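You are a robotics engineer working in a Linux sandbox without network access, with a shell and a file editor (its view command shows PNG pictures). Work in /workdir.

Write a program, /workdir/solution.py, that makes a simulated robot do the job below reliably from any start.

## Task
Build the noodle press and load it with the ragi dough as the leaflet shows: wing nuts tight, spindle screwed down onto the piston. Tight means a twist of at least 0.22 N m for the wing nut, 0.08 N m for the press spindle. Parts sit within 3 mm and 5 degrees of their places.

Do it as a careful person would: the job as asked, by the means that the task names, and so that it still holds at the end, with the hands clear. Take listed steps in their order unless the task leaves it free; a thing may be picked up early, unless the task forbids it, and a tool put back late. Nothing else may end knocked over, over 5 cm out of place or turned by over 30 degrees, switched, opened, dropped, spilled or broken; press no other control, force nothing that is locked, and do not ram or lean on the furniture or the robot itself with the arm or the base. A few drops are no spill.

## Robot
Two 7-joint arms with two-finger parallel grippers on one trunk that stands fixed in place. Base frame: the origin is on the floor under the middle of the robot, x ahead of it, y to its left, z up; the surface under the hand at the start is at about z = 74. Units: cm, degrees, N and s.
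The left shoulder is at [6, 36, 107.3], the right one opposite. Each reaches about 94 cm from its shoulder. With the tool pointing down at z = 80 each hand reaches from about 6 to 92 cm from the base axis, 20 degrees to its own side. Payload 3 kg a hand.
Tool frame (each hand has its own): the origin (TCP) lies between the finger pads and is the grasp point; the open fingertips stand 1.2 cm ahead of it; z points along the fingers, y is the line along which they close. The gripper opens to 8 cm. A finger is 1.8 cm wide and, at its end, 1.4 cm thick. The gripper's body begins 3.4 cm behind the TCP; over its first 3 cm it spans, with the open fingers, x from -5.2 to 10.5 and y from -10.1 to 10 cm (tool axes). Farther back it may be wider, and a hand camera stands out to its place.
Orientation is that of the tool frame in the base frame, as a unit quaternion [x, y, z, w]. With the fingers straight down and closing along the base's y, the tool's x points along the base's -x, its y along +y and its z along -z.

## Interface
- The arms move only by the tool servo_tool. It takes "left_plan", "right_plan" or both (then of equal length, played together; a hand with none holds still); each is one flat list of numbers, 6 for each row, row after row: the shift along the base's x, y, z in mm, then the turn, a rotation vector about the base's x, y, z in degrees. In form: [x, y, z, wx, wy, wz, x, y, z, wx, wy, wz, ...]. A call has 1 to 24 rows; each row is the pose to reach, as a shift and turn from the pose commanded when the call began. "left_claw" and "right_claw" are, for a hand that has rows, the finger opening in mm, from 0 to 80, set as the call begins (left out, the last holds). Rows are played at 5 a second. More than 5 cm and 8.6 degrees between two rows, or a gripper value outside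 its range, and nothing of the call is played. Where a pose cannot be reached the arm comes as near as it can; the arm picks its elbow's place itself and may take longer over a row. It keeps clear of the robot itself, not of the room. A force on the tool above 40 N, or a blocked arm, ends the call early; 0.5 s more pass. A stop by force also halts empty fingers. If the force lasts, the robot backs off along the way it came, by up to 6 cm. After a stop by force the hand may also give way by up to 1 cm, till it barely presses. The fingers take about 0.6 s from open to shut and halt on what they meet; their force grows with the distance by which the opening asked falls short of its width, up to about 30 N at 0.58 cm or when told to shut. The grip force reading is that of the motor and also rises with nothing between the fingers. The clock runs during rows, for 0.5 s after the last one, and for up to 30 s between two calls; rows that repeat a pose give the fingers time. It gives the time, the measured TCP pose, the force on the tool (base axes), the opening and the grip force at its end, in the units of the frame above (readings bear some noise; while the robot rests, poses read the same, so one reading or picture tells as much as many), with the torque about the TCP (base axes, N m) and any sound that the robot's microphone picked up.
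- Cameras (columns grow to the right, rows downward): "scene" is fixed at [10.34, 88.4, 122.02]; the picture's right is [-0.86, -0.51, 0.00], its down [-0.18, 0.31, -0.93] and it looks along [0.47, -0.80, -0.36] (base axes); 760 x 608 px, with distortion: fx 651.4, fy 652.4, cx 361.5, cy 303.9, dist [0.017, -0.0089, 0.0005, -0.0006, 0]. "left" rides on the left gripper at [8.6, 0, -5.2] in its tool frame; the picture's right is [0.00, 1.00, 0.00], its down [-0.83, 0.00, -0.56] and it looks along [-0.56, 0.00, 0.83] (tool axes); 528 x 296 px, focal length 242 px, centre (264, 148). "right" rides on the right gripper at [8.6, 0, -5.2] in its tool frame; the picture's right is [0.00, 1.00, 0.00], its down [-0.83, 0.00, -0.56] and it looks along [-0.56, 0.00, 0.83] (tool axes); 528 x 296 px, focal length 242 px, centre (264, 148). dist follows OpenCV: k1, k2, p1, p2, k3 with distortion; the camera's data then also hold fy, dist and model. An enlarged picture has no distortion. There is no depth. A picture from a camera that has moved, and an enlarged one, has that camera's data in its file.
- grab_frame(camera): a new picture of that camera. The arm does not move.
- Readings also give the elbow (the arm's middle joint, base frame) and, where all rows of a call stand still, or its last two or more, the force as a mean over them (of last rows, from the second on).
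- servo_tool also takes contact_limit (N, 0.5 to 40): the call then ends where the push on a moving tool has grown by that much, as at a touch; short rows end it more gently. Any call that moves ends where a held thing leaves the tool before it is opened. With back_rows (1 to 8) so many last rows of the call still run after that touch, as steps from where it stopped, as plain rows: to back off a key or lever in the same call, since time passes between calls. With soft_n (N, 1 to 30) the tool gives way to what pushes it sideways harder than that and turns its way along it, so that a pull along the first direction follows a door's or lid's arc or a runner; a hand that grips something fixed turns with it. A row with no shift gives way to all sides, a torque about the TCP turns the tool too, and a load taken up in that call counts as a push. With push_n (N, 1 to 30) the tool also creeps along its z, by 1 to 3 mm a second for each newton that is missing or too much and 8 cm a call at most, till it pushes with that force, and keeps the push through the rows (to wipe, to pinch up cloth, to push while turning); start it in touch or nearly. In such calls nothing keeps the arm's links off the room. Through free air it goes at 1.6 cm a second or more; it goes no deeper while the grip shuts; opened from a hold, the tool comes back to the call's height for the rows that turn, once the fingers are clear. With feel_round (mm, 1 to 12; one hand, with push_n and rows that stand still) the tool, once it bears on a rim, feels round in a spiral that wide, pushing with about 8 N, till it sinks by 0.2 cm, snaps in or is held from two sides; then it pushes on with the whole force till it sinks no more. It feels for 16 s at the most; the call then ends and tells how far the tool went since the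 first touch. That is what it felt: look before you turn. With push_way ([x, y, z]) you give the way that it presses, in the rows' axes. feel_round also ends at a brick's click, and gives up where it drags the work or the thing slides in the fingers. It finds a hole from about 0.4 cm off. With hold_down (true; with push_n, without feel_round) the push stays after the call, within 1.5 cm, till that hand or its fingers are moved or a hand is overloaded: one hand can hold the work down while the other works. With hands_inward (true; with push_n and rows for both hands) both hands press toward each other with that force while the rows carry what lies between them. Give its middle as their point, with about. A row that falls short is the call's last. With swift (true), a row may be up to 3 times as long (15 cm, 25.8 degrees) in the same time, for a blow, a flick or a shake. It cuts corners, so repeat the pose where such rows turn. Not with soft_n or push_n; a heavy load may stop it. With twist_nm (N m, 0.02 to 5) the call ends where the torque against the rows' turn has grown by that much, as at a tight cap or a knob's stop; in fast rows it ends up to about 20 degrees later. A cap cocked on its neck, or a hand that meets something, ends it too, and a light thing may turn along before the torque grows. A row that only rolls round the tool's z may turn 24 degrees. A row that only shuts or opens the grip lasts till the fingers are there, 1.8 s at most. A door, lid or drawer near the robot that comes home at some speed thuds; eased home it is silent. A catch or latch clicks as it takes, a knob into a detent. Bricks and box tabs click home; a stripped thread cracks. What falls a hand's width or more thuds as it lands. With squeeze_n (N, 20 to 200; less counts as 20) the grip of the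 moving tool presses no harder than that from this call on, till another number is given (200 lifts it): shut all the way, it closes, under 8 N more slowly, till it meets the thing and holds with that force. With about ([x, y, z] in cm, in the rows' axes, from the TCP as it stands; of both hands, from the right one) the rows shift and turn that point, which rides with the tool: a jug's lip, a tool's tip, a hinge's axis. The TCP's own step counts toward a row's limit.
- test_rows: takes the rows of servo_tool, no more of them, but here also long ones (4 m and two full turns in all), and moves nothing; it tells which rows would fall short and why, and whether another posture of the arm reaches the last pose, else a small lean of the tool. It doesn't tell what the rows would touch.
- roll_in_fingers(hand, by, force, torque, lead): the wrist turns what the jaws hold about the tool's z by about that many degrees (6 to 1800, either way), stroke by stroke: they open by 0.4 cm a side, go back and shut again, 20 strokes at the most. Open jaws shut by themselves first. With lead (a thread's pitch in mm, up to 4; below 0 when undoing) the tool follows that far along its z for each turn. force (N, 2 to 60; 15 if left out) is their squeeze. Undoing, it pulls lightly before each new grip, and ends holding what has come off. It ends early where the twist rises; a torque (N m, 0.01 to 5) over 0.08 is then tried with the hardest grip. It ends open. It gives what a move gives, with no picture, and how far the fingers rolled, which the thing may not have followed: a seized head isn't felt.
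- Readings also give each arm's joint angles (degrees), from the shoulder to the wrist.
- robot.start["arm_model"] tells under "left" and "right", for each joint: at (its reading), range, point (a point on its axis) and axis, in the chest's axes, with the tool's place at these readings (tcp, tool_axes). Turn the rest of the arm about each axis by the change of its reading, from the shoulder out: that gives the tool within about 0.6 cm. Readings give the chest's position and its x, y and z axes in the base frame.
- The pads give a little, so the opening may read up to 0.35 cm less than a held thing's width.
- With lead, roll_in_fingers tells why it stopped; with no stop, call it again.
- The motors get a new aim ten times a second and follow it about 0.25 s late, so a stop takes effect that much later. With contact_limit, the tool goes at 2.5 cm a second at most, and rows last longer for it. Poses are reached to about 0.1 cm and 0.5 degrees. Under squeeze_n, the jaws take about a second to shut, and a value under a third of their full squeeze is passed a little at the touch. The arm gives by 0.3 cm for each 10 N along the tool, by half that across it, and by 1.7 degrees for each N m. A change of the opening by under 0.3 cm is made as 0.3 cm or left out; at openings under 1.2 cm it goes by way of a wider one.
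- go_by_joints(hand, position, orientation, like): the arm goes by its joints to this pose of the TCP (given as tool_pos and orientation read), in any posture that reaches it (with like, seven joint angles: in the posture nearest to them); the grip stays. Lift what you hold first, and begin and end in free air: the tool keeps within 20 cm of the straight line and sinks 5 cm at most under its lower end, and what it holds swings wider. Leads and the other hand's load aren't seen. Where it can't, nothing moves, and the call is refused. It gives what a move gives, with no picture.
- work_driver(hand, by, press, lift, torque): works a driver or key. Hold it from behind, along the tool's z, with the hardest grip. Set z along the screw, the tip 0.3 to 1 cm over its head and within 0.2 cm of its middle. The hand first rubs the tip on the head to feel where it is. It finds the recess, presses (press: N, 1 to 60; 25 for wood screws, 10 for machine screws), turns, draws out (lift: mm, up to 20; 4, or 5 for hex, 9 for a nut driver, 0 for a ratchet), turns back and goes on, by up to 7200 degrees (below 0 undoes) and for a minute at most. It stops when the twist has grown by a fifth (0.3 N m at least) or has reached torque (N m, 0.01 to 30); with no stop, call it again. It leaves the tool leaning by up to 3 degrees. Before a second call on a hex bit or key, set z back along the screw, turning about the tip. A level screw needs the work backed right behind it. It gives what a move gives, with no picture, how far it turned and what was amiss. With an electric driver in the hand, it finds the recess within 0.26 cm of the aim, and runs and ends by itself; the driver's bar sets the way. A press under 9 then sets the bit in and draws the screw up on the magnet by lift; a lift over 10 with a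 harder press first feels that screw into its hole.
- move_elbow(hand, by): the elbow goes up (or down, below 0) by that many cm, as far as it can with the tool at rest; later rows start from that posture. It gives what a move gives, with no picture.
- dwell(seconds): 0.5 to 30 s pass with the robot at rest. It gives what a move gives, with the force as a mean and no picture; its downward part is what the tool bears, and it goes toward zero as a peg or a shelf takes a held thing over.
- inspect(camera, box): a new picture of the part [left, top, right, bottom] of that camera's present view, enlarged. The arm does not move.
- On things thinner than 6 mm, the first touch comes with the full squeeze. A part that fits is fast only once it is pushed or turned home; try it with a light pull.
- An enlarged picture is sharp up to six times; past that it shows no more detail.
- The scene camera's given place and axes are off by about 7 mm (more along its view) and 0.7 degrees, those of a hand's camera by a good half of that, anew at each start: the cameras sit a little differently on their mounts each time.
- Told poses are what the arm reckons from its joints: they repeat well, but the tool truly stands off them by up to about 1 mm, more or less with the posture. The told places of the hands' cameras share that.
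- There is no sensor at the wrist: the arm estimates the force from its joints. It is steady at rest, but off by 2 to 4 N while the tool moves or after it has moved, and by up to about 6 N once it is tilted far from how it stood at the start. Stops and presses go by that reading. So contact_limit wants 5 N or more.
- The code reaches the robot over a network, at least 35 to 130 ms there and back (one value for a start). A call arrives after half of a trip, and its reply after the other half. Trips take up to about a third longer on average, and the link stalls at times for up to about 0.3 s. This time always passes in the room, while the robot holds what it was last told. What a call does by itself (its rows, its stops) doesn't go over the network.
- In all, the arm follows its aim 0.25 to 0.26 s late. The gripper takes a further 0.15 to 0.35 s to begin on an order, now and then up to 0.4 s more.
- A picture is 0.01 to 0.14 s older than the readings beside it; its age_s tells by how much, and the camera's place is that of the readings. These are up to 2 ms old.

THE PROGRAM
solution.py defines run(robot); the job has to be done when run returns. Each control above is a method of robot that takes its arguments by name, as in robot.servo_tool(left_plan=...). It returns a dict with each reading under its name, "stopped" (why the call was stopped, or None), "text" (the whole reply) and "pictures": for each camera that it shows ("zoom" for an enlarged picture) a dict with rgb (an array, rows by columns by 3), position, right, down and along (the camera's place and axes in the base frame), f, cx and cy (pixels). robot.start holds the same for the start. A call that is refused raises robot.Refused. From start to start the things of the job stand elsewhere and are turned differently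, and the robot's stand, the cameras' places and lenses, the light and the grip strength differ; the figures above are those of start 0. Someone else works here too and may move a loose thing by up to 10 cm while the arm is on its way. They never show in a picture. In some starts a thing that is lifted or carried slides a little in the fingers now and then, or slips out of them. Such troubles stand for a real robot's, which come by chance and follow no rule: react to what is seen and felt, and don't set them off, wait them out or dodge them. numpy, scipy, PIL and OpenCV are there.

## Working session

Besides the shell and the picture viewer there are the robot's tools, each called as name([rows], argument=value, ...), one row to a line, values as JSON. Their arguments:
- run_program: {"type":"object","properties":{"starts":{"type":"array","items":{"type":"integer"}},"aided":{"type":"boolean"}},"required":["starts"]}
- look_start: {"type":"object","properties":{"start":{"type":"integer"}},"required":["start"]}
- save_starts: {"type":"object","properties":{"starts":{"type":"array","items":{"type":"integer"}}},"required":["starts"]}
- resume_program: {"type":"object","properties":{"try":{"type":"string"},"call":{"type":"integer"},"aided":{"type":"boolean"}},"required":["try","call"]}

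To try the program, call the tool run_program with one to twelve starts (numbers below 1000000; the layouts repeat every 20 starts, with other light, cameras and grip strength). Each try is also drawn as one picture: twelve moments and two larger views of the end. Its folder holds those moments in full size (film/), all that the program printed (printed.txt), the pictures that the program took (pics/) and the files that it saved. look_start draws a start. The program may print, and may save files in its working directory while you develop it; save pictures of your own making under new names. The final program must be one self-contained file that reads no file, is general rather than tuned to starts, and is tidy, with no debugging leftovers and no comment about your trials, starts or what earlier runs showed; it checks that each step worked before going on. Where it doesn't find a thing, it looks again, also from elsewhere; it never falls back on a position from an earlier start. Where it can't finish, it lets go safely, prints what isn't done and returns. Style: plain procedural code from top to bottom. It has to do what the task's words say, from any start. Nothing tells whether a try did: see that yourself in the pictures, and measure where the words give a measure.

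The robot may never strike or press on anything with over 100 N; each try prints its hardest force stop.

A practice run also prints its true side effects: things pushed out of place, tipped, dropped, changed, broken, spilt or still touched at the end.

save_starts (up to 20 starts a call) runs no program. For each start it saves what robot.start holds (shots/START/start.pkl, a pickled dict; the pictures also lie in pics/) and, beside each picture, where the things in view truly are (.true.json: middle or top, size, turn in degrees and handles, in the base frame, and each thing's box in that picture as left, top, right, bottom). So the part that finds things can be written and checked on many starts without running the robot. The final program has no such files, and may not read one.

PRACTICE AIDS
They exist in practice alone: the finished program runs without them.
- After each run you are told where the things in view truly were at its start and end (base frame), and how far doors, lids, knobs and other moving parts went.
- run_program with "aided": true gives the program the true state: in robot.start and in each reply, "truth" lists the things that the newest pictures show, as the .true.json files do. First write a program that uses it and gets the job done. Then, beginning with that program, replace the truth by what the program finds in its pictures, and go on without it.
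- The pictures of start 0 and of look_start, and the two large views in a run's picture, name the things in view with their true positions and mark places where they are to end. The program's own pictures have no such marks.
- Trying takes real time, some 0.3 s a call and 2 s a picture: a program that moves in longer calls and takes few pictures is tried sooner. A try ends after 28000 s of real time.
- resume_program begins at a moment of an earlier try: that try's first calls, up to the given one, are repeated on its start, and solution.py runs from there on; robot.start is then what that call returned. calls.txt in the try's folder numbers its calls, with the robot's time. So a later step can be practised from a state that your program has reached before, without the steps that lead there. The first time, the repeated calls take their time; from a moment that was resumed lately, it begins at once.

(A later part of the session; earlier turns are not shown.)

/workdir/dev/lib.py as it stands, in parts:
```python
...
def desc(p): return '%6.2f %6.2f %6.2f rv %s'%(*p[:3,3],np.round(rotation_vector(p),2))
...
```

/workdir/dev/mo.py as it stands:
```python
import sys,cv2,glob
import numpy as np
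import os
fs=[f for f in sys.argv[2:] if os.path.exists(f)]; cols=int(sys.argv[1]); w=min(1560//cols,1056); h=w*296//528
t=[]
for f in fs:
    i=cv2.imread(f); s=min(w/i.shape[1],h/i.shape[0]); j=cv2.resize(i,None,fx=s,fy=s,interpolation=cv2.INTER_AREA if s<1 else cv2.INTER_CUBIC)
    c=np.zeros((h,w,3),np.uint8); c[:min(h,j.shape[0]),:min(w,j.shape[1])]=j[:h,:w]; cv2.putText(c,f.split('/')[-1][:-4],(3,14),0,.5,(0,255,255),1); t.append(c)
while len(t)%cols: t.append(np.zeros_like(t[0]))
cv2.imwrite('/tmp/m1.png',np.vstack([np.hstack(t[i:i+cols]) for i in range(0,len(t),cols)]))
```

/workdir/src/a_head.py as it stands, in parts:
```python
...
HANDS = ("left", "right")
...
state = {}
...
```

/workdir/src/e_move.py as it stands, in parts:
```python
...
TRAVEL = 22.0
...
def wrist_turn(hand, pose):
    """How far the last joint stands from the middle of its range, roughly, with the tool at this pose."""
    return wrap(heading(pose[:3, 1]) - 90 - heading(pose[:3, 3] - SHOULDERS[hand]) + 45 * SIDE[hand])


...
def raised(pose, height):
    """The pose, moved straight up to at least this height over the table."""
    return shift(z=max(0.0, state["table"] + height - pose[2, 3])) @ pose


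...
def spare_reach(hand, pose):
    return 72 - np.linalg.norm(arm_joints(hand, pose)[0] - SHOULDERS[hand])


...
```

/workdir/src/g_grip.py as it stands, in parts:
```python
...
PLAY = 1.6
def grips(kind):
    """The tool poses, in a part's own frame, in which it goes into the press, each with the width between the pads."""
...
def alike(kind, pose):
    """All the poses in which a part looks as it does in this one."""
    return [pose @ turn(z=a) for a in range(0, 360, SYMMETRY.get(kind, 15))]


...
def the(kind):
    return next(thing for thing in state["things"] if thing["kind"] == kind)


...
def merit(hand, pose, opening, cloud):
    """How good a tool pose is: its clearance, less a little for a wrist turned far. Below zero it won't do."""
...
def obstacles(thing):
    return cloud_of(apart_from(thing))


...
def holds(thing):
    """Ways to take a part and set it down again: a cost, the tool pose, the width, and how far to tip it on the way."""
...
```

run_program(starts=[0,1,2,3], aided=true)

```text
start 0: the program ran to its end; ended at 693 s after 469 calls; force stops 0; side effects: press head is still touched; picture: runs/031_start0/film.png
truly, at the start (base frame, cm): press base middle [61.5, 4.6, 82.0], turned -84.0 degrees; steel noodle dish middle [54.7, 21.5, 75.2], turned -91.0 degrees; barrel cradle middle [71.0, 23.2, 75.8], turned -90.0 degrees; head plate middle [83.1, 43.0, 75.0], turned -24.0 degrees; press barrel middle [46.3, -35.6, 77.0], turned 74.0 degrees; noodle die middle [57.8, -36.4, 74.6], turned 49.0 degrees; ragi dough middle [50.9, -19.5, 75.9], turned -99.0 degrees; brass piston middle [60.9, -17.4, 75.6], turned -152.0 degrees; black press leg middle [77.7, -21.4, 76.7], turned 113.0 degrees; steel press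 sleeve middle [75.3, 12.4, 77.1], turned 64.0 degrees; black press leg middle [42.7, -24.5, 76.7], turned 101.0 degrees; steel press sleeve middle [47.0, -2.2, 77.1], turned 84.0 degrees; black press leg middle [78.0, -39.8, 76.7], turned 31.0 degrees; steel press sleeve middle [61.2, -25.5, 77.1], turned 66.0 degrees; wing nut middle [76.9, -28.2, 74.9], turned 93.0 degrees; wing nut middle [47.0, 3.8, 74.9], turned -50.0 degrees
truly, at the end (base frame, cm): press base middle [61.5, 4.6, 82.0], turned -84.0 degrees; steel noodle dish middle [61.6, 4.5, 77.0], turned -144.0 degrees; barrel cradle middle [60.9, 3.0, 81.7], turned 156.0 degrees; head plate middle [63.1, 4.6, 90.9], turned -89.0 degrees; press barrel middle [61.5, 4.6, 83.9], turned 141.0 degrees; brass piston middle [61.4, 4.7, 86.1], turned -161.0 degrees; black press leg middle [58.8, -1.7, 78.5], turned 137.0 degrees; steel press sleeve middle [57.5, 10.1, 85.2], turned 47.0 degrees; black press leg middle [57.5, 10.0, 78.5], turned 141.0 degrees; steel press sleeve middle [58.7, -1.6, 85.2], turned 87.0 degrees; black press leg middle [68.2, 5.3, 78.5], turned 68.0 degrees; steel press sleeve middle [68.2, 5.3, 85.2], turned 91.0 degrees; wing nut middle [76.9, -28.2, 74.9], turned 93.0 degrees; wing nut middle [47.0, 3.8, 74.9], turned -50.0 degrees; wing nut middle [69.8, -12.9, 74.9], turned 20.0 degrees; press spindle middle [58.0, 34.4, 79.0], turned -40.0 degrees
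FAILED 12 head plate

start 1: the program ran to its end; ended at 1128 s after 765 calls; force stops 0; side effects: none; picture: runs/031_start1/film.png
truly, at the start (base frame, cm): press base middle [58.3, 9.6, 82.0], turned -90.0 degrees; steel noodle dish middle [39.7, 9.7, 75.2], turned 136.0 degrees; barrel cradle middle [68.1, 28.3, 75.8], turned -99.0 degrees; head plate middle [79.6, 46.1, 75.0], turned 2.0 degrees; press barrel middle [67.4, -18.2, 77.0], turned -121.0 degrees; noodle die middle [56.3, -32.1, 74.6], turned -39.0 degrees; ragi dough middle [43.3, -10.4, 75.9], turned -70.0 degrees; brass piston middle [42.2, -24.2, 75.6], turned -169.0 degrees; black press leg middle [37.1, -0.3, 76.7], turned 18.0 degrees; steel press sleeve middle [74.9, -11.2, 77.1], turned -157.0 degrees; black press leg middle [63.9, -25.6, 76.7], turned -169.0 degrees; steel press sleeve middle [58.5, -13.2, 77.1], turned -2.0 degrees; black press leg middle [67.9, -10.2, 76.7], turned 82.0 degrees; steel press sleeve middle [70.2, 8.4, 77.1], turned 103.0 degrees; wing nut middle [47.2, 25.8, 74.9], turned -103.0 degrees; wing nut middle [75.6, -20.1, 74.9], turned -21.0 degrees
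truly, at the end (base frame, cm): press base middle [58.3, 9.6, 82.0], turned -90.0 degrees; steel noodle dish middle [58.3, 9.4, 77.0], turned 167.0 degrees; barrel cradle middle [60.0, 9.6, 81.7], turned -90.0 degrees; head plate middle [57.5, 11.0, 89.3], turned 30.0 degrees; press barrel middle [58.3, 9.6, 83.9], turned -79.0 degrees; brass piston middle [58.2, 9.7, 86.1], turned -143.0 degrees; black press leg middle [54.8, 3.7, 78.5], turned 39.0 degrees; steel press sleeve middle [54.9, 15.5, 85.2], turned -129.0 degrees; black press leg middle [65.1, 9.5, 78.5], turned -149.0 degrees; steel press sleeve middle [65.1, 9.5, 85.2], turned 21.0 degrees; black press leg middle [54.9, 15.4, 78.5], turned 80.0 degrees; steel press sleeve middle [54.9, 3.6, 85.2], turned 119.0 degrees; wing nut middle [54.9, 15.5, 90.2], turned -176.0 degrees; wing nut middle [65.1, 9.5, 90.2], turned -11.0 degrees; wing nut middle [66.7, -4.2, 74.9], turned 94.0 degrees; press spindle middle [51.4, 37.3, 79.0], turned -30.0 degrees
FAILED 15 wing nut

start 2: the program ran to its end; ended at 1335 s after 916 calls; force stops 0; side effects: none; picture: runs/031_start2/film.png
truly, at the start (base frame, cm): press base middle [52.3, 19.8, 82.0], turned -90.0 degrees; steel noodle dish middle [32.3, 31.4, 75.2], turned 77.0 degrees; barrel cradle middle [56.8, 39.6, 75.8], turned -76.0 degrees; head plate middle [61.9, 59.7, 75.0], turned -46.0 degrees; press barrel middle [72.2, -12.5, 77.0], turned 3.0 degrees; noodle die middle [55.3, 2.3, 74.6], turned 144.0 degrees; ragi dough middle [31.4, 7.3, 75.9], turned -82.0 degrees; brass piston middle [44.5, 1.1, 75.6], turned -48.0 degrees; black press leg middle [56.5, -13.3, 76.7], turned -85.0 degrees; steel press sleeve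 middle [32.2, 22.1, 77.1], turned -171.0 degrees; black press leg middle [58.5, -4.1, 76.7], turned -168.0 degrees; steel press sleeve middle [37.1, -10.8, 77.1], turned -25.0 degrees; black press leg middle [49.7, -16.3, 76.7], turned -94.0 degrees; steel press sleeve middle [40.3, -6.3, 77.1], turned 86.0 degrees; wing nut middle [44.4, 33.7, 74.9], turned 49.0 degrees; wing nut middle [42.1, -15.9, 74.9], turned 41.0 degrees
truly, at the end (base frame, cm): press base middle [52.3, 19.8, 82.0], turned -90.0 degrees; steel noodle dish middle [52.3, 19.8, 77.0], turned 14.0 degrees; barrel cradle middle [54.0, 19.9, 81.7], turned -90.0 degrees; head plate middle [54.0, 19.9, 89.3], turned -90.0 degrees; press barrel middle [52.3, 19.9, 83.9], turned 30.0 degrees; brass piston middle [52.4, 19.9, 86.1], turned 12.0 degrees; black press leg middle [49.0, 25.7, 78.5], turned -60.0 degrees; steel press sleeve middle [48.8, 14.0, 85.2], turned -170.0 degrees; black press leg middle [48.9, 13.9, 78.5], turned -165.0 degrees; steel press sleeve middle [59.1, 19.8, 85.2], turned 40.0 degrees; black press leg middle [59.1, 19.8, 78.5], turned -66.0 degrees; steel press sleeve middle [49.0, 25.7, 85.2], turned 116.0 degrees; wing nut middle [48.9, 14.0, 90.1], turned -29.0 degrees; wing nut middle [59.1, 19.8, 90.2], turned 1.0 degrees; wing nut middle [49.0, 25.7, 90.1], turned 174.0 degrees; press spindle middle [52.3, 19.9, 92.1], turned 57.0 degrees
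done

start 3: the program ran to its end; ended at 1202 s after 828 calls; force stops 0; side effects: none; picture: runs/031_start3/film.png
truly, at the start (base frame, cm): press base middle [46.2, 8.8, 82.0], turned -89.0 degrees; steel noodle dish middle [39.6, 24.8, 75.2], turned 8.0 degrees; barrel cradle middle [56.0, 31.5, 75.8], turned -80.0 degrees; head plate middle [68.0, 50.1, 75.0], turned 26.0 degrees; press barrel middle [34.8, -20.7, 77.0], turned -18.0 degrees; noodle die middle [43.3, -8.6, 74.6], turned -71.0 degrees; ragi dough middle [33.5, -10.0, 75.9], turned -90.0 degrees; brass piston middle [68.0, -25.6, 75.6], turned -158.0 degrees; black press leg middle [61.3, -6.8, 76.7], turned -98.0 degrees; steel press sleeve middle [27.3, 1.5, 77.1], turned -88.0 degrees; black press leg middle [68.0, -12.7, 76.7], turned 173.0 degrees; steel press sleeve middle [42.3, -27.8, 77.1], turned 29.0 degrees; black press leg middle [31.6, 1.9, 76.7], turned -22.0 degrees; steel press sleeve middle [55.6, -7.6, 77.1], turned -71.0 degrees; wing nut middle [63.8, 4.0, 74.9], turned -67.0 degrees; wing nut middle [33.4, -2.6, 74.9], turned -10.0 degrees
truly, at the end (base frame, cm): press base middle [46.2, 8.8, 82.0], turned -89.0 degrees; steel noodle dish middle [46.2, 8.8, 77.0], turned 4.0 degrees; barrel cradle middle [47.8, 8.8, 81.7], turned -89.0 degrees; head plate middle [45.3, 10.2, 89.3], turned 31.0 degrees; press barrel middle [46.2, 8.8, 83.9], turned 14.0 degrees; brass piston middle [46.1, 8.8, 86.1], turned -125.0 degrees; black press leg middle [42.6, 14.6, 78.5], turned -90.0 degrees; steel press sleeve middle [42.8, 2.8, 85.2], turned -72.0 degrees; black press leg middle [53.0, 8.9, 78.5], turned -155.0 degrees; steel press sleeve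 middle [53.0, 8.9, 85.2], turned 60.0 degrees; black press leg middle [42.9, 2.9, 78.5], turned -17.0 degrees; steel press sleeve middle [42.7, 14.5, 85.2], turned -65.0 degrees; wing nut middle [42.6, 14.6, 90.2], turned -4.0 degrees; wing nut middle [42.9, 2.8, 90.2], turned -18.0 degrees; wing nut middle [53.0, 8.9, 90.2], turned -16.0 degrees; press spindle middle [24.4, 39.5, 79.0], turned -156.0 degrees
FAILED 16 spindle
```

```bash
cd /workdir; sed -n '/===== 16/,$p' runs/031_start2/trace.txt | cut -c1-200 | head -60; for s in 0 1 2 3; do echo "-- $s"; grep -h "MOVED\|LOOKED\|left the tool\|short\|pinch\|heard" runs/031_start$s/trace.txt | cut -c1-200 | head -14; done
```

```text
[837 1209] ===== 16 spindle
[841 1218] elbow [-3.79, 53.32, 133.2] [  6.07  36.04 140.  ]
[842 1220]    > move_elbow left hand out of reach, approached as far as the arm can: row 1
[844 1221] sight spindle  -0.03   0.03   0.06 rv [0.   0.02 0.06] 0.88
[846 1223] sight spindle   0.07  -0.01   0.06 rv [-0.    0.01 -0.21] 0.90
[848 1226] gripped p [36.88 51.79 82.7 ] rv [  0.24  -0.24 -56.72] F [1.2, 0.5, 2.6] Tz 0.08 gap 1.89 33.8
[849 1226] held spindle   0.00  -0.12  -0.07 rv [-0.69 -0.3  -0.06] 0.67 gap 1.89 no truth
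[851 1228] held spindle   0.01   0.04  -0.03 rv [-0.16  0.66  0.39] 0.87 gap 1.89 no truth
[855 1235] held spindle  -0.00   0.09   0.01 rv [ 0.34 -1.25 -0.4 ] 0.92 gap 1.89 no truth
[857 1235] press  -0.06  -0.06  -0.06 rv [-0. -0.  0.] 1.00
[858 1236] err [-0.04 -0.01  0.41] [0.02 0.17 0.45]
[859 1238] STOP stopped in row 8 (left hand): the force on the tool changed by as much as was asked; the commanded p
[860 1240] touch -0.17 p [52.3  19.84 97.85] rv [-0.36  0.72 56.72] F [1.0, 4.5, 6.4] Tz 0.05 gap 1.89 34.1
[862 1244] turned -0.30 p [52.27 19.87 97.72] rv [ -0.6   -0.12 -63.34] F [-0.4, 8.2, 3.7] Tz 0.24 gap 1.89 34.1
[863 1248] turned -0.49 p [52.32 19.86 97.53] rv [  0.53   0.71 176.33] F [3.4, 4.0, -1.8] Tz 0.05 gap 1.89 33.8
[864 1249] pull 0.01 p [52.31 19.86 97.54] rv [  0.53   0.71 176.33] F [6.2, 3.0, -10.4] Tz 0.06 gap 1.89 33.8
[871 1260] stroke left 1.84/1.82 j7 -136 p [52.3  19.86 97.34] rv [  -0.     -0.32 -153.98] F [1.0, 0.8, 4.3] Tz 0.12 gap 1.89 33.6
[877 1270] stroke left 1.64/1.62 j7 -135 p [52.29 19.84 97.14] rv [  -0.     -0.   -153.87] F [1.8, 0.1, 1.6] Tz 0.04 gap 1.89 34.1
[883 1281] stroke left 1.44/1.38 j7 -136 p [52.33 19.88 96.9 ] rv [   0.16   -0.32 -154.35] F [3.2, 1.9, 3.1] Tz 0.1 gap 1.89 34.4
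[889 1291] stroke left 1.24/1.23 j7 -135 p [52.32 19.87 96.75] rv [   0.16   -0.16 -153.98] F [4.1, 2.3, 2.9] Tz 0.06 gap 1.89 34.3
[895 1301] stroke left 1.04/1.03 j7 -136 p [52.32 19.86 96.55] rv [  -0.     -0.32 -153.98] F [1.6, 1.5, 1.0] Tz 0.12 gap 1.89 34.1
[901 1311] stroke left 0.84/0.84 j7 -135 p [52.31 19.87 96.36] rv [  -0.     -0.16 -153.76] F [0.0, 2.5, 2.1] Tz 0.11 gap 1.89 33.7
[907 1322] STOP stopped in row 13 (left hand): the torque grew by the amount asked; the commanded pose is now the me
[907 1322] stroke left 0.67/0.67 j7 -121 p [52.29 19.87 96.19] rv [  -0.     -0.15 -139.5 ] F [0.3, 0.5, 2.0] Tz 0.38 gap 1.89 34.1
[909 1323] tighten 1.13 1.12 wanted 0.36 yaw -79
[912 1326] seated spindle  -0.02   0.14   0.01 rv [ 0.28 -0.49  1.23] 0.57
[915 1332] seated spindle   0.05   0.03   0.06 rv [-0.07  0.05  0.36] 0.75
[915 1332] saved s16 at call 915
-- 0
[276 394] STOP stopped in row 3 (right hand): the held thing left the tool; the commanded pose is now the measured 
[279 397] pinch 3.6599999999999997 3.55 [1.1, 0.5, 0.8]
-- 1
[270 382] STOP stopped in row 3 (right hand): the held thing left the tool; the commanded pose is now the measured 
[273 386] pinch 3.6599999999999997 3.63 [0.9, 0.1, 0.5]
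[339 455] LOOKED dough True near [58.3   9.53 74.49] est [44.75 -3.59 75.57] 0 [([44.7, -3.7, 75.5], 0)]
[344 464] MOVED ragi dough [50.2 -1.7 75.5] 0 was [array([ 43.3, -10.4,  75.9]), array([ 43.3, -10.4,  79. ]), array([44.7, -3.7, 75.5])]
[345 464] MOVED ragi dough [51.6 -1.1 75.5] 0 was [array([ 43.3, -10.4,  75.9]), array([ 43.3, -10.4,  79. ]), array([44.7, -3.7, 75.5])]
[354 475] LOOKED dough True near [44.75 -3.59 74.02] est [51.66 -1.09 75.51] 0 [([51.6, -1.1, 75.5], 0)]
[370 498] pinch 3.6599999999999997 3.51 [1.3, 1.2, 1.5]
-- 2
[91 146]    > test_rows right hand would fall short: row 3, 4, 5 (row 3: the arm would meet the other arm; short by 0.5 cm and 0.0 degrees; no clear posture reaches the last pose from here; it does wi
[275 375] pinch 3.6599999999999997 3.68 [0.6, 0.5, 0.6]
[408 525]    > test_rows left hand would fall short: row 4, 5, 6 (row 4: joint 2, 7 at its end (1 is at the shoulder); short by 1.4 cm and 32.0 degrees; another posture of the arm reaches the last pos
[439 576] MOVED wing nut [38.7 -6.2 75.1] 0 was [array([44.4, 33.7, 74.9]), array([ 42.1, -15.9,  74.9]), array([ 42. , -15.9,  77.9])]
[449 587] LOOKED wing nut True near [ 33.33 -14.42  74.  ] est [38.6  -6.26 75.13] 0 [([44.4, 33.7, 74.9], 90), ([38.7, -6.2, 75.1], 0)]
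[560 766]    > test_rows right hand would fall short: row 3, 5 (row 3: the arm would meet the other arm; short by 2.3 cm and 3.0 degrees; no clear posture reaches the last pose from here; it does with
-- 3
[96 152] MOVED steel noodle dish [35.5 31.9 75.2] 0 was [array([39.6, 24.8, 75.2])]
[106 163] LOOKED dish True near [39.64 24.75 74.04] est [35.61 31.87 75.2 ] 0 [([35.5, 31.9, 75.2], 0)]
[283 377] STOP stopped in row 3 (right hand): the held thing left the tool; the commanded pose is now the measured 
[286 380] pinch 3.6599999999999997 3.64 [1.0, 0.1, 0.9]
[426 551]    > test_rows left hand would fall short: row 7, 8, 9 (row 7: the arm would meet the other arm; short by 8.3 cm and 53.0 degrees; no clear posture reaches the last pose from here; it does w
[428 551]    > test_rows left hand would fall short: row 7, 8, 9 (row 7: the arm would meet the other arm; short by 1.3 cm and 33.0 degrees; another posture of the arm reaches the last pose)
[430 551]    > test_rows left hand would fall short: row 9 (row 9: the arm would meet the robot's body; short by 3.5 cm and 0.0 degrees; another posture of the arm reaches the last pose)
```

```bash
cd /workdir && sed -n '/===== 12/,$p' runs/031_start0/trace.txt | cut -c1-200 | grep -v STOP | head -32; echo; sed -n '/===== 15/,$p' runs/031_start1/trace.txt | cut -c1-200 | head -20; echo;  sed -n '/===== 16/,$p' runs/031_start3/trace.txt | cut -c1-200 | head -20
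```

```text
[392 537] ===== 12 head plate
[397 543] sight head plate  -0.05   0.10   0.05 rv [-0.04 -0.    0.12] 0.93
[399 545] sight head plate  -0.02   0.03   0.12 rv [-0.06 -0.03  0.03] 0.93
[401 548] gripped p [82.55 41.48 76.11] rv [ 0.   -0.23  5.84] F [-1.0, 1.6, 1.5] Tz 0.11 gap 3.31 30.1
[402 548] held head plate   0.02   0.06  -0.03 rv [0.13 0.33 0.1 ] 0.84 gap 3.31 TRUE err [ 0.18  0.09 -0.  ] in tool [-0.71  1.56  1.11] tilt 0/0.1
[404 550] held head plate   0.12  -0.01  -0.06 rv [ 0.08 -0.46  0.07] 0.90 gap 3.31 TRUE err [0.19 0.08 0.05] in tool [-0.6   1.54  1.09] tilt 0/0.2
[406 558] elbow [28.71, 34.79, 130.71] [ 23.56  25.94 132.98]
[407 559]    > move_elbow left hand out of reach, approached as far as the arm can: row 1
[409 560] held head plate   0.02   0.07   0.03 rv [-0.08  0.14  0.76] 0.89 gap 3.29 TRUE err [0.16 0.03 0.05] in tool [-0.62  1.55  1.13] tilt 0/0.1
[411 560] press  -0.01  -0.00   0.03 rv [0.   0.01 0.4 ] 0.75
[412 562] err [-0.08  0.02  0.42] [-0.03  0.19 -0.39]
[414 565] stuck -0.06 p [61.47  4.39 92.06] rv [  0.     0.   -53.34] F [-1.4, -1.5, 0.0] Tz 0.07 gap 3.22 30.6
[415 568] wiggle 0.06 0.00 p [61.44  4.31 92.06] rv [  0.12   0.12 -53.33] F [-0.2, -1.9, 5.6] Tz -0.03 gap 3.22 30.0
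[416 572] wiggle 0.12 -0.01 p [61.48  4.3  92.05] rv [  0.     0.   -53.34] F [1.2, -1.7, 5.1] Tz -0.11 gap 3.22 29.7
[417 575] wiggle 0.20 -0.03 p [61.49  4.31 92.03] rv [  0.     0.   -53.34] F [1.4, -0.6, 5.1] Tz -0.17 gap 3.22 30.3
[419 578] stuck -0.09 p [61.49  4.33 92.03] rv [  0.    -0.12 -53.33] F [-0.4, 1.2, 0.2] Tz -0.11 gap 3.22 29.8
[420 582] wiggle 0.06 0.01 p [61.49  4.31 92.04] rv [  0.     0.   -53.34] F [-0.9, 1.0, -0.9] Tz -0.13 gap 3.22 29.8
[421 585] wiggle 0.12 0.00 p [61.45  4.39 92.03] rv [  0.     0.   -53.34] F [0.3, 0.3, -2.7] Tz -0.14 gap 3.22 30.4
[422 589] wiggle 0.20 0.00 p [61.48  4.41 92.03] rv [ -0.12   0.12 -53.33] F [0.3, 0.6, -1.2] Tz -0.03 gap 3.22 30.0
[424 592] stuck -0.09 p [61.44  4.38 92.03] rv [ -0.12   0.12 -53.33] F [0.3, 0.6, -1.7] Tz -0.05 gap 3.22 29.6
[425 595] wiggle 0.06 0.00 p [61.48  4.35 92.03] rv [  0.     0.   -53.34] F [-0.2, 0.2, -1.6] Tz -0.03 gap 3.22 29.8
[426 599] wiggle 0.12 -0.01 p [61.47  4.39 92.02] rv [ -0.12   0.   -53.33] F [-0.7, -0.3, -0.9] Tz -0.05 gap 3.22 30.1
[427 602] wiggle 0.20 0.00 p [61.47  4.41 92.03] rv [ -0.12   0.12 -53.33] F [0.1, -0.9, -3.3] Tz -0.03 gap 3.22 29.6
[430 605] held head plate  -0.00  -0.03  -0.07 rv [0.23 0.06 0.4 ] 0.38 gap 3.22 TRUE err [-0.03  0.03  0.05] in tool [-0.82  1.51  1.06] tilt 0/0.4
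[432 605] press  -0.02   0.02   0.03 rv [-0.    0.   -0.08] 0.72
[433 606] err [-0.09  0.01  0.62] [-0.16  0.31 -0.2 ]
[435 610] stuck -0.02 p [61.48  4.37 92.03] rv [  0.    -0.12 -52.82] F [1.3, -0.6, -1.9] Tz 0.12 gap 3.22 30.3
[436 613] wiggle 0.06 -0.01 p [61.43  4.36 92.02] rv [  0.     0.   -52.82] F [0.4, 0.2, 2.9] Tz 0.21 gap 3.22 30.4
[437 617] wiggle 0.12 -0.02 p [61.44  4.28 92.01] rv [  0.     0.   -52.82] F [1.6, -1.3, 3.3] Tz -0.02 gap 3.22 30.4
[438 620] wiggle 0.20 -0.03 p [61.41  4.28 92.  ] rv [  0.     0.   -52.87] F [-0.2, -2.9, 1.2] Tz -0.08 gap 3.22 30.3
[440 623] stuck -0.06 p [61.46  4.37 91.99] rv [  0.     0.   -52.82] F [-0.1, -0.6, -4.0] Tz -0.01 gap 3.22 29.9
[441 627] wiggle 0.06 0.00 p [61.47  4.36 91.99] rv [  0.     0.   -52.82] F [-1.1, -0.4, -4.0] Tz 0.01 gap 3.22 29.4

[765 1128] ===== 15 wing nut
[765 1128] FAILED

[828 1202] ===== 16 spindle
[828 1202] FAILED
```

```bash
cd /workdir && python dev/mo.py 2 runs/031_start0/o0409_held*.jpg runs/031_start0/o0411_press.jpg runs/031_start0/o0430_held*.jpg runs/031_start0/o0432_press.jpg; sed -n '/===== 7/,/===== 8/p' runs/031_start1/trace.txt | cut -c1-170 | grep -v "elbow" | head -24; grep "relay" runs/031_start1/trace.txt
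```

```text
[259 370] ===== 7 dough
[264 374] sight dough   0.16  -0.07  -0.15 rv [ 0.06  0.04 -3.57] 1.00
[266 375] sight dough   0.06   0.04  -0.11 rv [0.02 0.02 1.88] 0.99
[270 382] STOP stopped in row 3 (right hand): the held thing left the tool; the commanded pose is now the measured 
[273 386] pinch 3.6599999999999997 3.63 [0.9, 0.1, 0.5]
[273 386] gripped p [ 43.3  -10.41  77.2 ] rv [ 0.23 -0.12 30.74] F [-0.8, -1.6, -0.1] Tz 0.19 gap 3.63 0.5
[274 386] held dough  -0.01  -0.05   0.09 rv [ 0.06 -0.03 -0.01] 0.98 gap 3.63 TRUE err [0.02 0.03 0.06] in tool [-0.   0.   1.3] tilt 0/0.1
[276 387] held dough  -0.01  -0.00   0.01 rv [-0.01 -0.01 -0.01] 0.98 gap 3.67 TRUE err [ 0.02  0.04 -0.05] in tool [-0.02  0.01  1.2 ] tilt 0/0.1
[279 392] held dough   0.00   0.01  -0.05 rv [-0.02  0.    0.  ] 0.20 gap 3.63 TRUE err [19.09  0.13 14.49] in tool [19.06  0.12 15.69] tilt 0/0.2
[290 406] look_for 0 dough  55.52  19.97  74.32 rv [-0.   -0.   -4.18] 0.06
[339 455] look_for 1 dough  44.75  -3.59  74.02 rv [ 0.02 -0.04 -9.38] 1.00
[339 455] LOOKED dough True near [58.3   9.53 74.49] est [44.75 -3.59 75.57] 0 [([44.7, -3.7, 75.5], 0)]
[344 464] MOVED ragi dough [50.2 -1.7 75.5] 0 was [array([ 43.3, -10.4,  75.9]), array([ 43.3, -10.4,  79. ]), array([44.7, -3.7, 75.5])]
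[345 464] MOVED ragi dough [51.6 -1.1 75.5] 0 was [array([ 43.3, -10.4,  75.9]), array([ 43.3, -10.4,  79. ]), array([44.7, -3.7, 75.5])]
[345 464] sight dough  -0.47  -0.79   0.05 rv [-0.   -0.   -0.44] 0.12
[354 475] look_for 0 dough  51.66  -1.09  73.96 rv [ 0.04 -0.01 -4.73] 0.96
[354 475] LOOKED dough True near [44.75 -3.59 74.02] est [51.66 -1.09 75.51] 0 [([51.6, -1.1, 75.5], 0)]
[361 487] sight dough  -0.02  -0.24   0.06 rv [ 0.01  0.01 -3.41] 0.96
[363 488] sight dough   0.03  -0.00   0.04 rv [ 0.04  0.03 -0.22] 1.00
[370 498] pinch 3.6599999999999997 3.51 [1.3, 1.2, 1.5]
[370 498] gripped p [51.52 -1.44 76.66] rv [  -0.16   -0.   -154.93] F [2.0, 1.2, -2.6] Tz -0.04 gap 3.51 1.5
[371 498] held dough  -0.01   0.12  -0.01 rv [-0.13 -0.02  0.01] 1.00 gap 3.51 TRUE err [ 0.16 -0.13  0.03] in tool [ 0.22 -0.05  1.16] tilt 0/0.1
[373 499] held dough  -0.01   0.04   0.02 rv [-0.03 -0.01  0.01] 1.00 gap 3.51 TRUE err [ 0.2  -0.2  -0.02] in tool [ 0.26 -0.08  1.13] tilt 0/0.2
[377 506] held dough   0.00  -0.05  -0.05 rv [0.09 0.01 0.  ] 0.96 gap 3.51 TRUE err [ 0.28 -0.03  0.03] in tool [0.34 0.04 1.14] tilt 0/0.5
[512 694] relay wing nut right cost -0.39 tip 80 spot [ 39.08 -25.52] good 0.16
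[643 914] relay wing nut left cost -0.40 tip 80 spot [ 39.08 -25.52] good 0.15
```

View /tmp/m1.png

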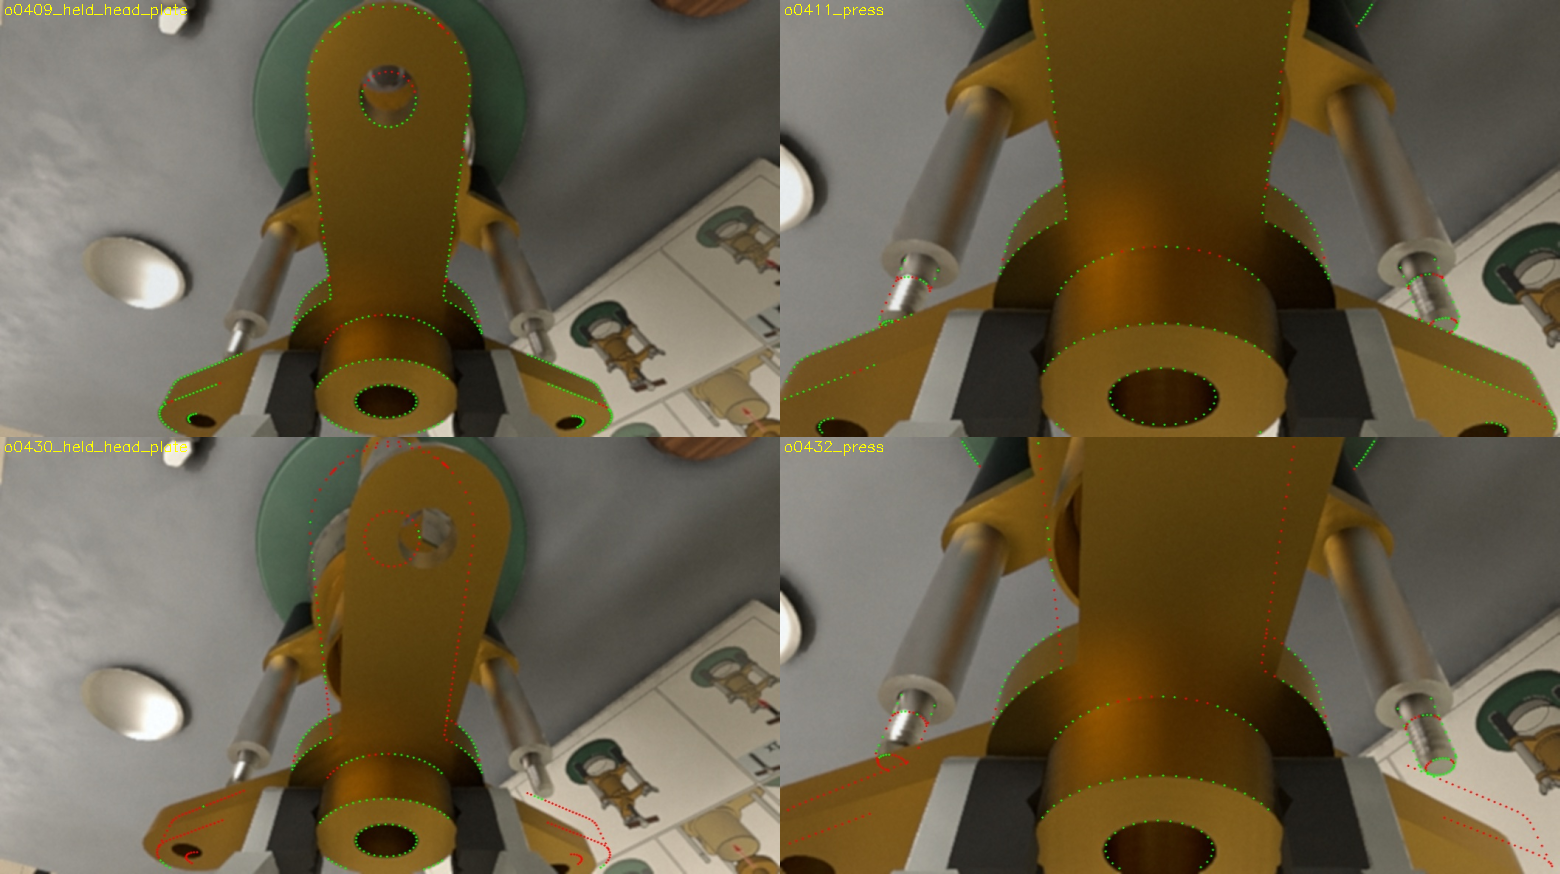

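```bash
cd /workdir && for r in 031_start0 031_start1 031_start2 031_start3 028_start4 028_start7; do echo -n "$r: "; grep -h " held " runs/$r/trace.txt | grep -v STOP | awk '{k=$4; if($5=="plate"||$5=="nut")k=k$5; for(i=1;i<=NF;i++) if($i=="gap") g=$(i+1); if(k!=p){printf " | %s",k;p=k;q=""}; if(g!=q) printf " %s",g; q=g}'; echo; done
cat > dev/t14.py <<'E'
exec(open('dev/lib.py').read())
def load(p):
    state.update(pickle.load(open(p,'rb')))
load('runs/031_start1/s14.pkl')
th=[t for t in state['things'] if t['kind']=='wing nut' and 'place' not in t][0]
print(desc(th['pose']))
for t in state['things']:
    if 'place' not in t: print(t['kind'],t['pose'][:3,3])
cloud=obstacles(th)
for cost,start,width,tip in holds(th):
    print('%.2f'%cost,tip,desc(start),['%.2f'%merit(h,start,width+PLAY,cloud) for h in HANDS]) if tip in (90,-90,0) else 0
load('runs/031_start3/s15.pkl')
th=the('spindle'); print(desc(th['pose']))
g=grips('spindle')[0][0]
for p in alike('spindle',th['pose']):
    for h in HANDS: print(h,spare_reach(h,p@g),spare_reach(h,raised(p@g,TRAVEL)),wrist_turn(h,p@g),merit(h,p@g,3.5,obstacles(th)))
print(state['beyond'])
E
python dev/t14.py; grep -h "fall short" runs/031_start3/trace.txt | tail -3 | cut -c1-250
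```

```text
031_start0:  | dish 0.4 | leg 2.21 2.25 2.27 | cradle 1.22 | barrel 5.44 | die 4.59 | dough 3.55 | piston 1.55 | sleeve 1.78 1.69 1.78 | headplate 3.31 3.29 3.22
031_start1:  | dish 0.27 | leg 2.26 2.18 2.22 2.18 | cradle 1.21 | barrel 5.5 | die 4.6 | dough 3.63 3.67 3.63 3.51 | piston 1.56 | sleeve 1.72 1.76 | headplate 3.24 | wingnut 4.06 1.68 4.06 1.68
031_start2:  | dish 0.32 0.29 | leg 2.27 2.21 2.24 | cradle 1.18 | barrel 5.44 | die 4.54 | dough 3.68 | piston 1.54 | sleeve 1.79 1.76 1.73 | headplate 3.23 | wingnut 4.06 1.66 4.06 1.66 4.03 4.06 1.66 | spindle 1.89
031_start3:  | dish 0.42 | leg 2.27 2.24 | cradle 1.29 | barrel 5.49 | die 4.51 | dough 3.64 | piston 1.54 | sleeve 1.78 1.71 1.75 | headplate 3.33 | wingnut 4.03 1.65 4.03 4.06 1.65 4.06 1.65
028_start4:  | dish 0.38 0.35 | leg 2.26 2.17 2.23 | cradle 1.22 | barrel 5.48 | die 4.55 | dough 2.78 3.39 3.42 3.39 3.42 3.39 3.42 3.39 3.42 3.39
028_start7:  | dish 0.38 | leg 2.2 2.24 2.17 | cradle 1.22 | barrel 5.43 5.47 | die 4.56 | dough 3.42 | piston 1.56 | sleeve 1.75 1.79 1.75 | headplate 3.38 | wingnut 4.03 1.63 4.03 1.63
 65.56  -4.21  74.96 rv [67.35 72.6  71.02]
leaflet [81.74   3.619 74.075]
pad [66.532 28.575 74.   ]
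spindle [51.541 37.435 74.848]
block [51.541 37.435 74.   ]
saucer [ 43.253 -10.26   74.   ]
wing nut [65.557 -4.207 74.962]
0.00 90  67.22  -4.11  75.63 rv [175.62   5.37 -35.73] ['-1.00', '0.26']
2.00 0  67.22  -4.11  75.63 rv [175.62   5.37 -35.73] ['-1.00', '0.26']
0.00 90  67.17  -4.11  75.53 rv [178.37   5.45 -20.32] ['0.26', '0.86']
2.00 0  67.17  -4.11  75.53 rv [178.37   5.45 -20.32] ['0.26', '0.86']
0.00 90  67.10  -4.11  75.35 rv [179.92   5.5    0.  ] ['0.90', '1.18']
2.00 0  67.10  -4.11  75.35 rv [179.92   5.5    0.  ] ['0.90', '1.18']
0.00 -90  67.32  -4.10  75.67 rv [   4.1  -133.95    1.74] ['-1.00', '-1.00']
2.00 0  67.32  -4.10  75.67 rv [   4.1  -133.95    1.74] ['-1.00', '-1.00']
0.00 -90  67.28  -4.10  75.68 rv [   4.37 -142.94    1.46] ['-1.00', '-1.00']
2.00 0  67.28  -4.10  75.68 rv [   4.37 -142.94    1.46] ['-1.00', '-1.00']
0.00 -90  67.10  -4.11  75.35 rv [   5.5  -179.92   -0.  ] ['1.06', '1.45']
2.00 0  67.10  -4.11  75.35 rv [   5.5  -179.92   -0.  ] ['1.06', '1.45']
2.50 0  66.46  -4.15  75.40 rv [ 131.11 -123.33    0.  ] ['-1.00', '1.36']
2.50 0  66.46  -4.15  75.40 rv [123.33 131.11   0.  ] ['1.02', '-1.00']
2.80 0  66.46  -4.15  75.40 rv [ 113.89 -139.39   -0.  ] ['-1.00', '1.33']
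2.80 0  66.46  -4.15  75.40 rv [ 146.09 -105.16    0.  ] ['-1.00', '1.33']
2.80 0  66.46  -4.15  75.40 rv [105.16 146.09   0.  ] ['0.61', '-1.00']
2.80 0  66.46  -4.15  75.40 rv [139.39 113.89   0.  ] ['1.06', '-1.00']
3.10 0  66.46  -4.15  75.40 rv [  94.72 -153.06   -0.  ] ['-1.00', '1.43']
3.10 0  66.46  -4.15  75.40 rv [158.56 -85.19   0.  ] ['-1.00', '1.30']
3.10 0  66.46  -4.15  75.40 rv [ 85.19 158.56   0.  ] ['0.71', '0.78']
3.10 0  66.46  -4.15  75.40 rv [153.06  94.72   0.  ] ['1.09', '-1.00']
[426 551]    > test_rows left hand would fall short: row 7, 8, 9 (row 7: the arm would meet the other arm; short by 8.3 cm and 53.0 degrees; no clear posture reaches the last pose from here; it does with the tool turned by [-
[428 551]    > test_rows left hand would fall short: row 7, 8, 9 (row 7: the arm would meet the other arm; short by 1.3 cm and 33.0 degrees; another posture of the arm reaches the last pose)
[430 551]    > test_rows left hand would fall short: row 9 (row 9: the arm would meet the robot's body; short by 3.5 cm and 0.0 degrees; another posture of the arm reaches the last pose)Traceback (most recent call last):
  File "/workdir/dev/t14.py", line 13, in <module>
    th=the('spindle'); print(desc(th['pose']))
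  File "/workdir/src/g_grip.py", line 39, in the
    return next(thing for thing in state["things"] if thing["kind"] == kind)
StopIteration
```

```bash
cd /workdir && ls shots | tr '\n' ' '; python - <<'E'
import json,glob,collections
import numpy as np
R=collections.defaultdict(list)
for s in range(20):
    seen={}
    for f in glob.glob(f'/workdir/shots/{s}/pics/*.true.json'):
        d=json.load(open(f)); d=d if isinstance(d,list) else d.get('things',d)
        for t in d: seen[(t['name'],tuple(t['centre']))]=t
    for (n,c),t in seen.items(): R[n].append(c)
    print(s,len(seen),[tuple(c[:2]) for (n,c) in seen if n in('press base','press spindle')],end='; ')
print()
for n,c in R.items(): c=np.array(c); print(n,len(c),c.min(0),c.max(0))
E
ls runs/031_start2/o08[45]*; python dev/mo.py 2 runs/031_start2/o0846_sight_spindle.jpg runs/031_start2/o0851_held_spindle.jpg runs/031_start2/o0915_seated_spindle.jpg runs/031_start2/film/$(ls runs/031_start2/film | tail -1)
```

```text
0 1 10 11 12 13 14 15 16 17 18 19 2 3 4 5 6 7 8 9 0 16 [(61.5, 4.6)]; 1 16 [(58.3, 9.6)]; 2 16 [(52.3, 19.8)]; 3 16 [(46.2, 8.8)]; 4 16 [(48.0, 25.0)]; 5 16 [(47.2, 9.7)]; 6 16 [(46.5, 19.6)]; 7 16 [(65.6, 15.7)]; 8 16 [(67.3, 14.2)]; 9 16 [(46.1, 7.4)]; 10 16 [(61.1, 4.9)]; 11 16 [(63.0, 25.0)]; 12 16 [(47.0, 16.3)]; 13 16 [(56.3, 16.1)]; 14 16 [(59.3, 1.4)]; 15 16 [(53.4, 19.5)]; 16 16 [(52.6, 18.3)]; 17 16 [(59.9, 14.4)]; 18 16 [(48.7, 8.5)]; 19 16 [(53.0, 10.0)]; 
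press base 20 [46.1  1.4 82. ] [67.3 25.  82. ]
steel noodle dish 20 [30.8  9.7 75.2] [54.7 42.6 75.2]
barrel cradle 20 [52.2 23.2 75.8] [72.5 43.9 75.8]
head plate 20 [49.9 43.  75. ] [83.1 64.7 75. ]
press barrel 20 [ 34.8 -35.6  77. ] [80.2  1.1 77. ]
noodle die 20 [ 29.7 -36.4  74.6] [74.4 11.3 74.6]
ragi dough 20 [ 31.4 -20.4  75.9] [50.9  7.3 75.9]
brass piston 20 [ 31.2 -28.   75.6] [73.7 25.8 75.6]
black press leg 60 [ 29.4 -39.8  76.7] [83.2 21.5 76.7]
steel press sleeve 60 [ 27.3 -36.2  77.1] [84.  32.9 77.1]
wing nut 40 [ 29.5 -33.8  74.9] [81.3 33.7 74.9]
runs/031_start2/o0844_sight_spindle.jpg
runs/031_start2/o0846_sight_spindle.jpg
runs/031_start2/o0849_held_spindle.jpg
runs/031_start2/o0851_held_spindle.jpg
runs/031_start2/o0855_held_spindle.jpg
runs/031_start2/o0857_press.jpg
```

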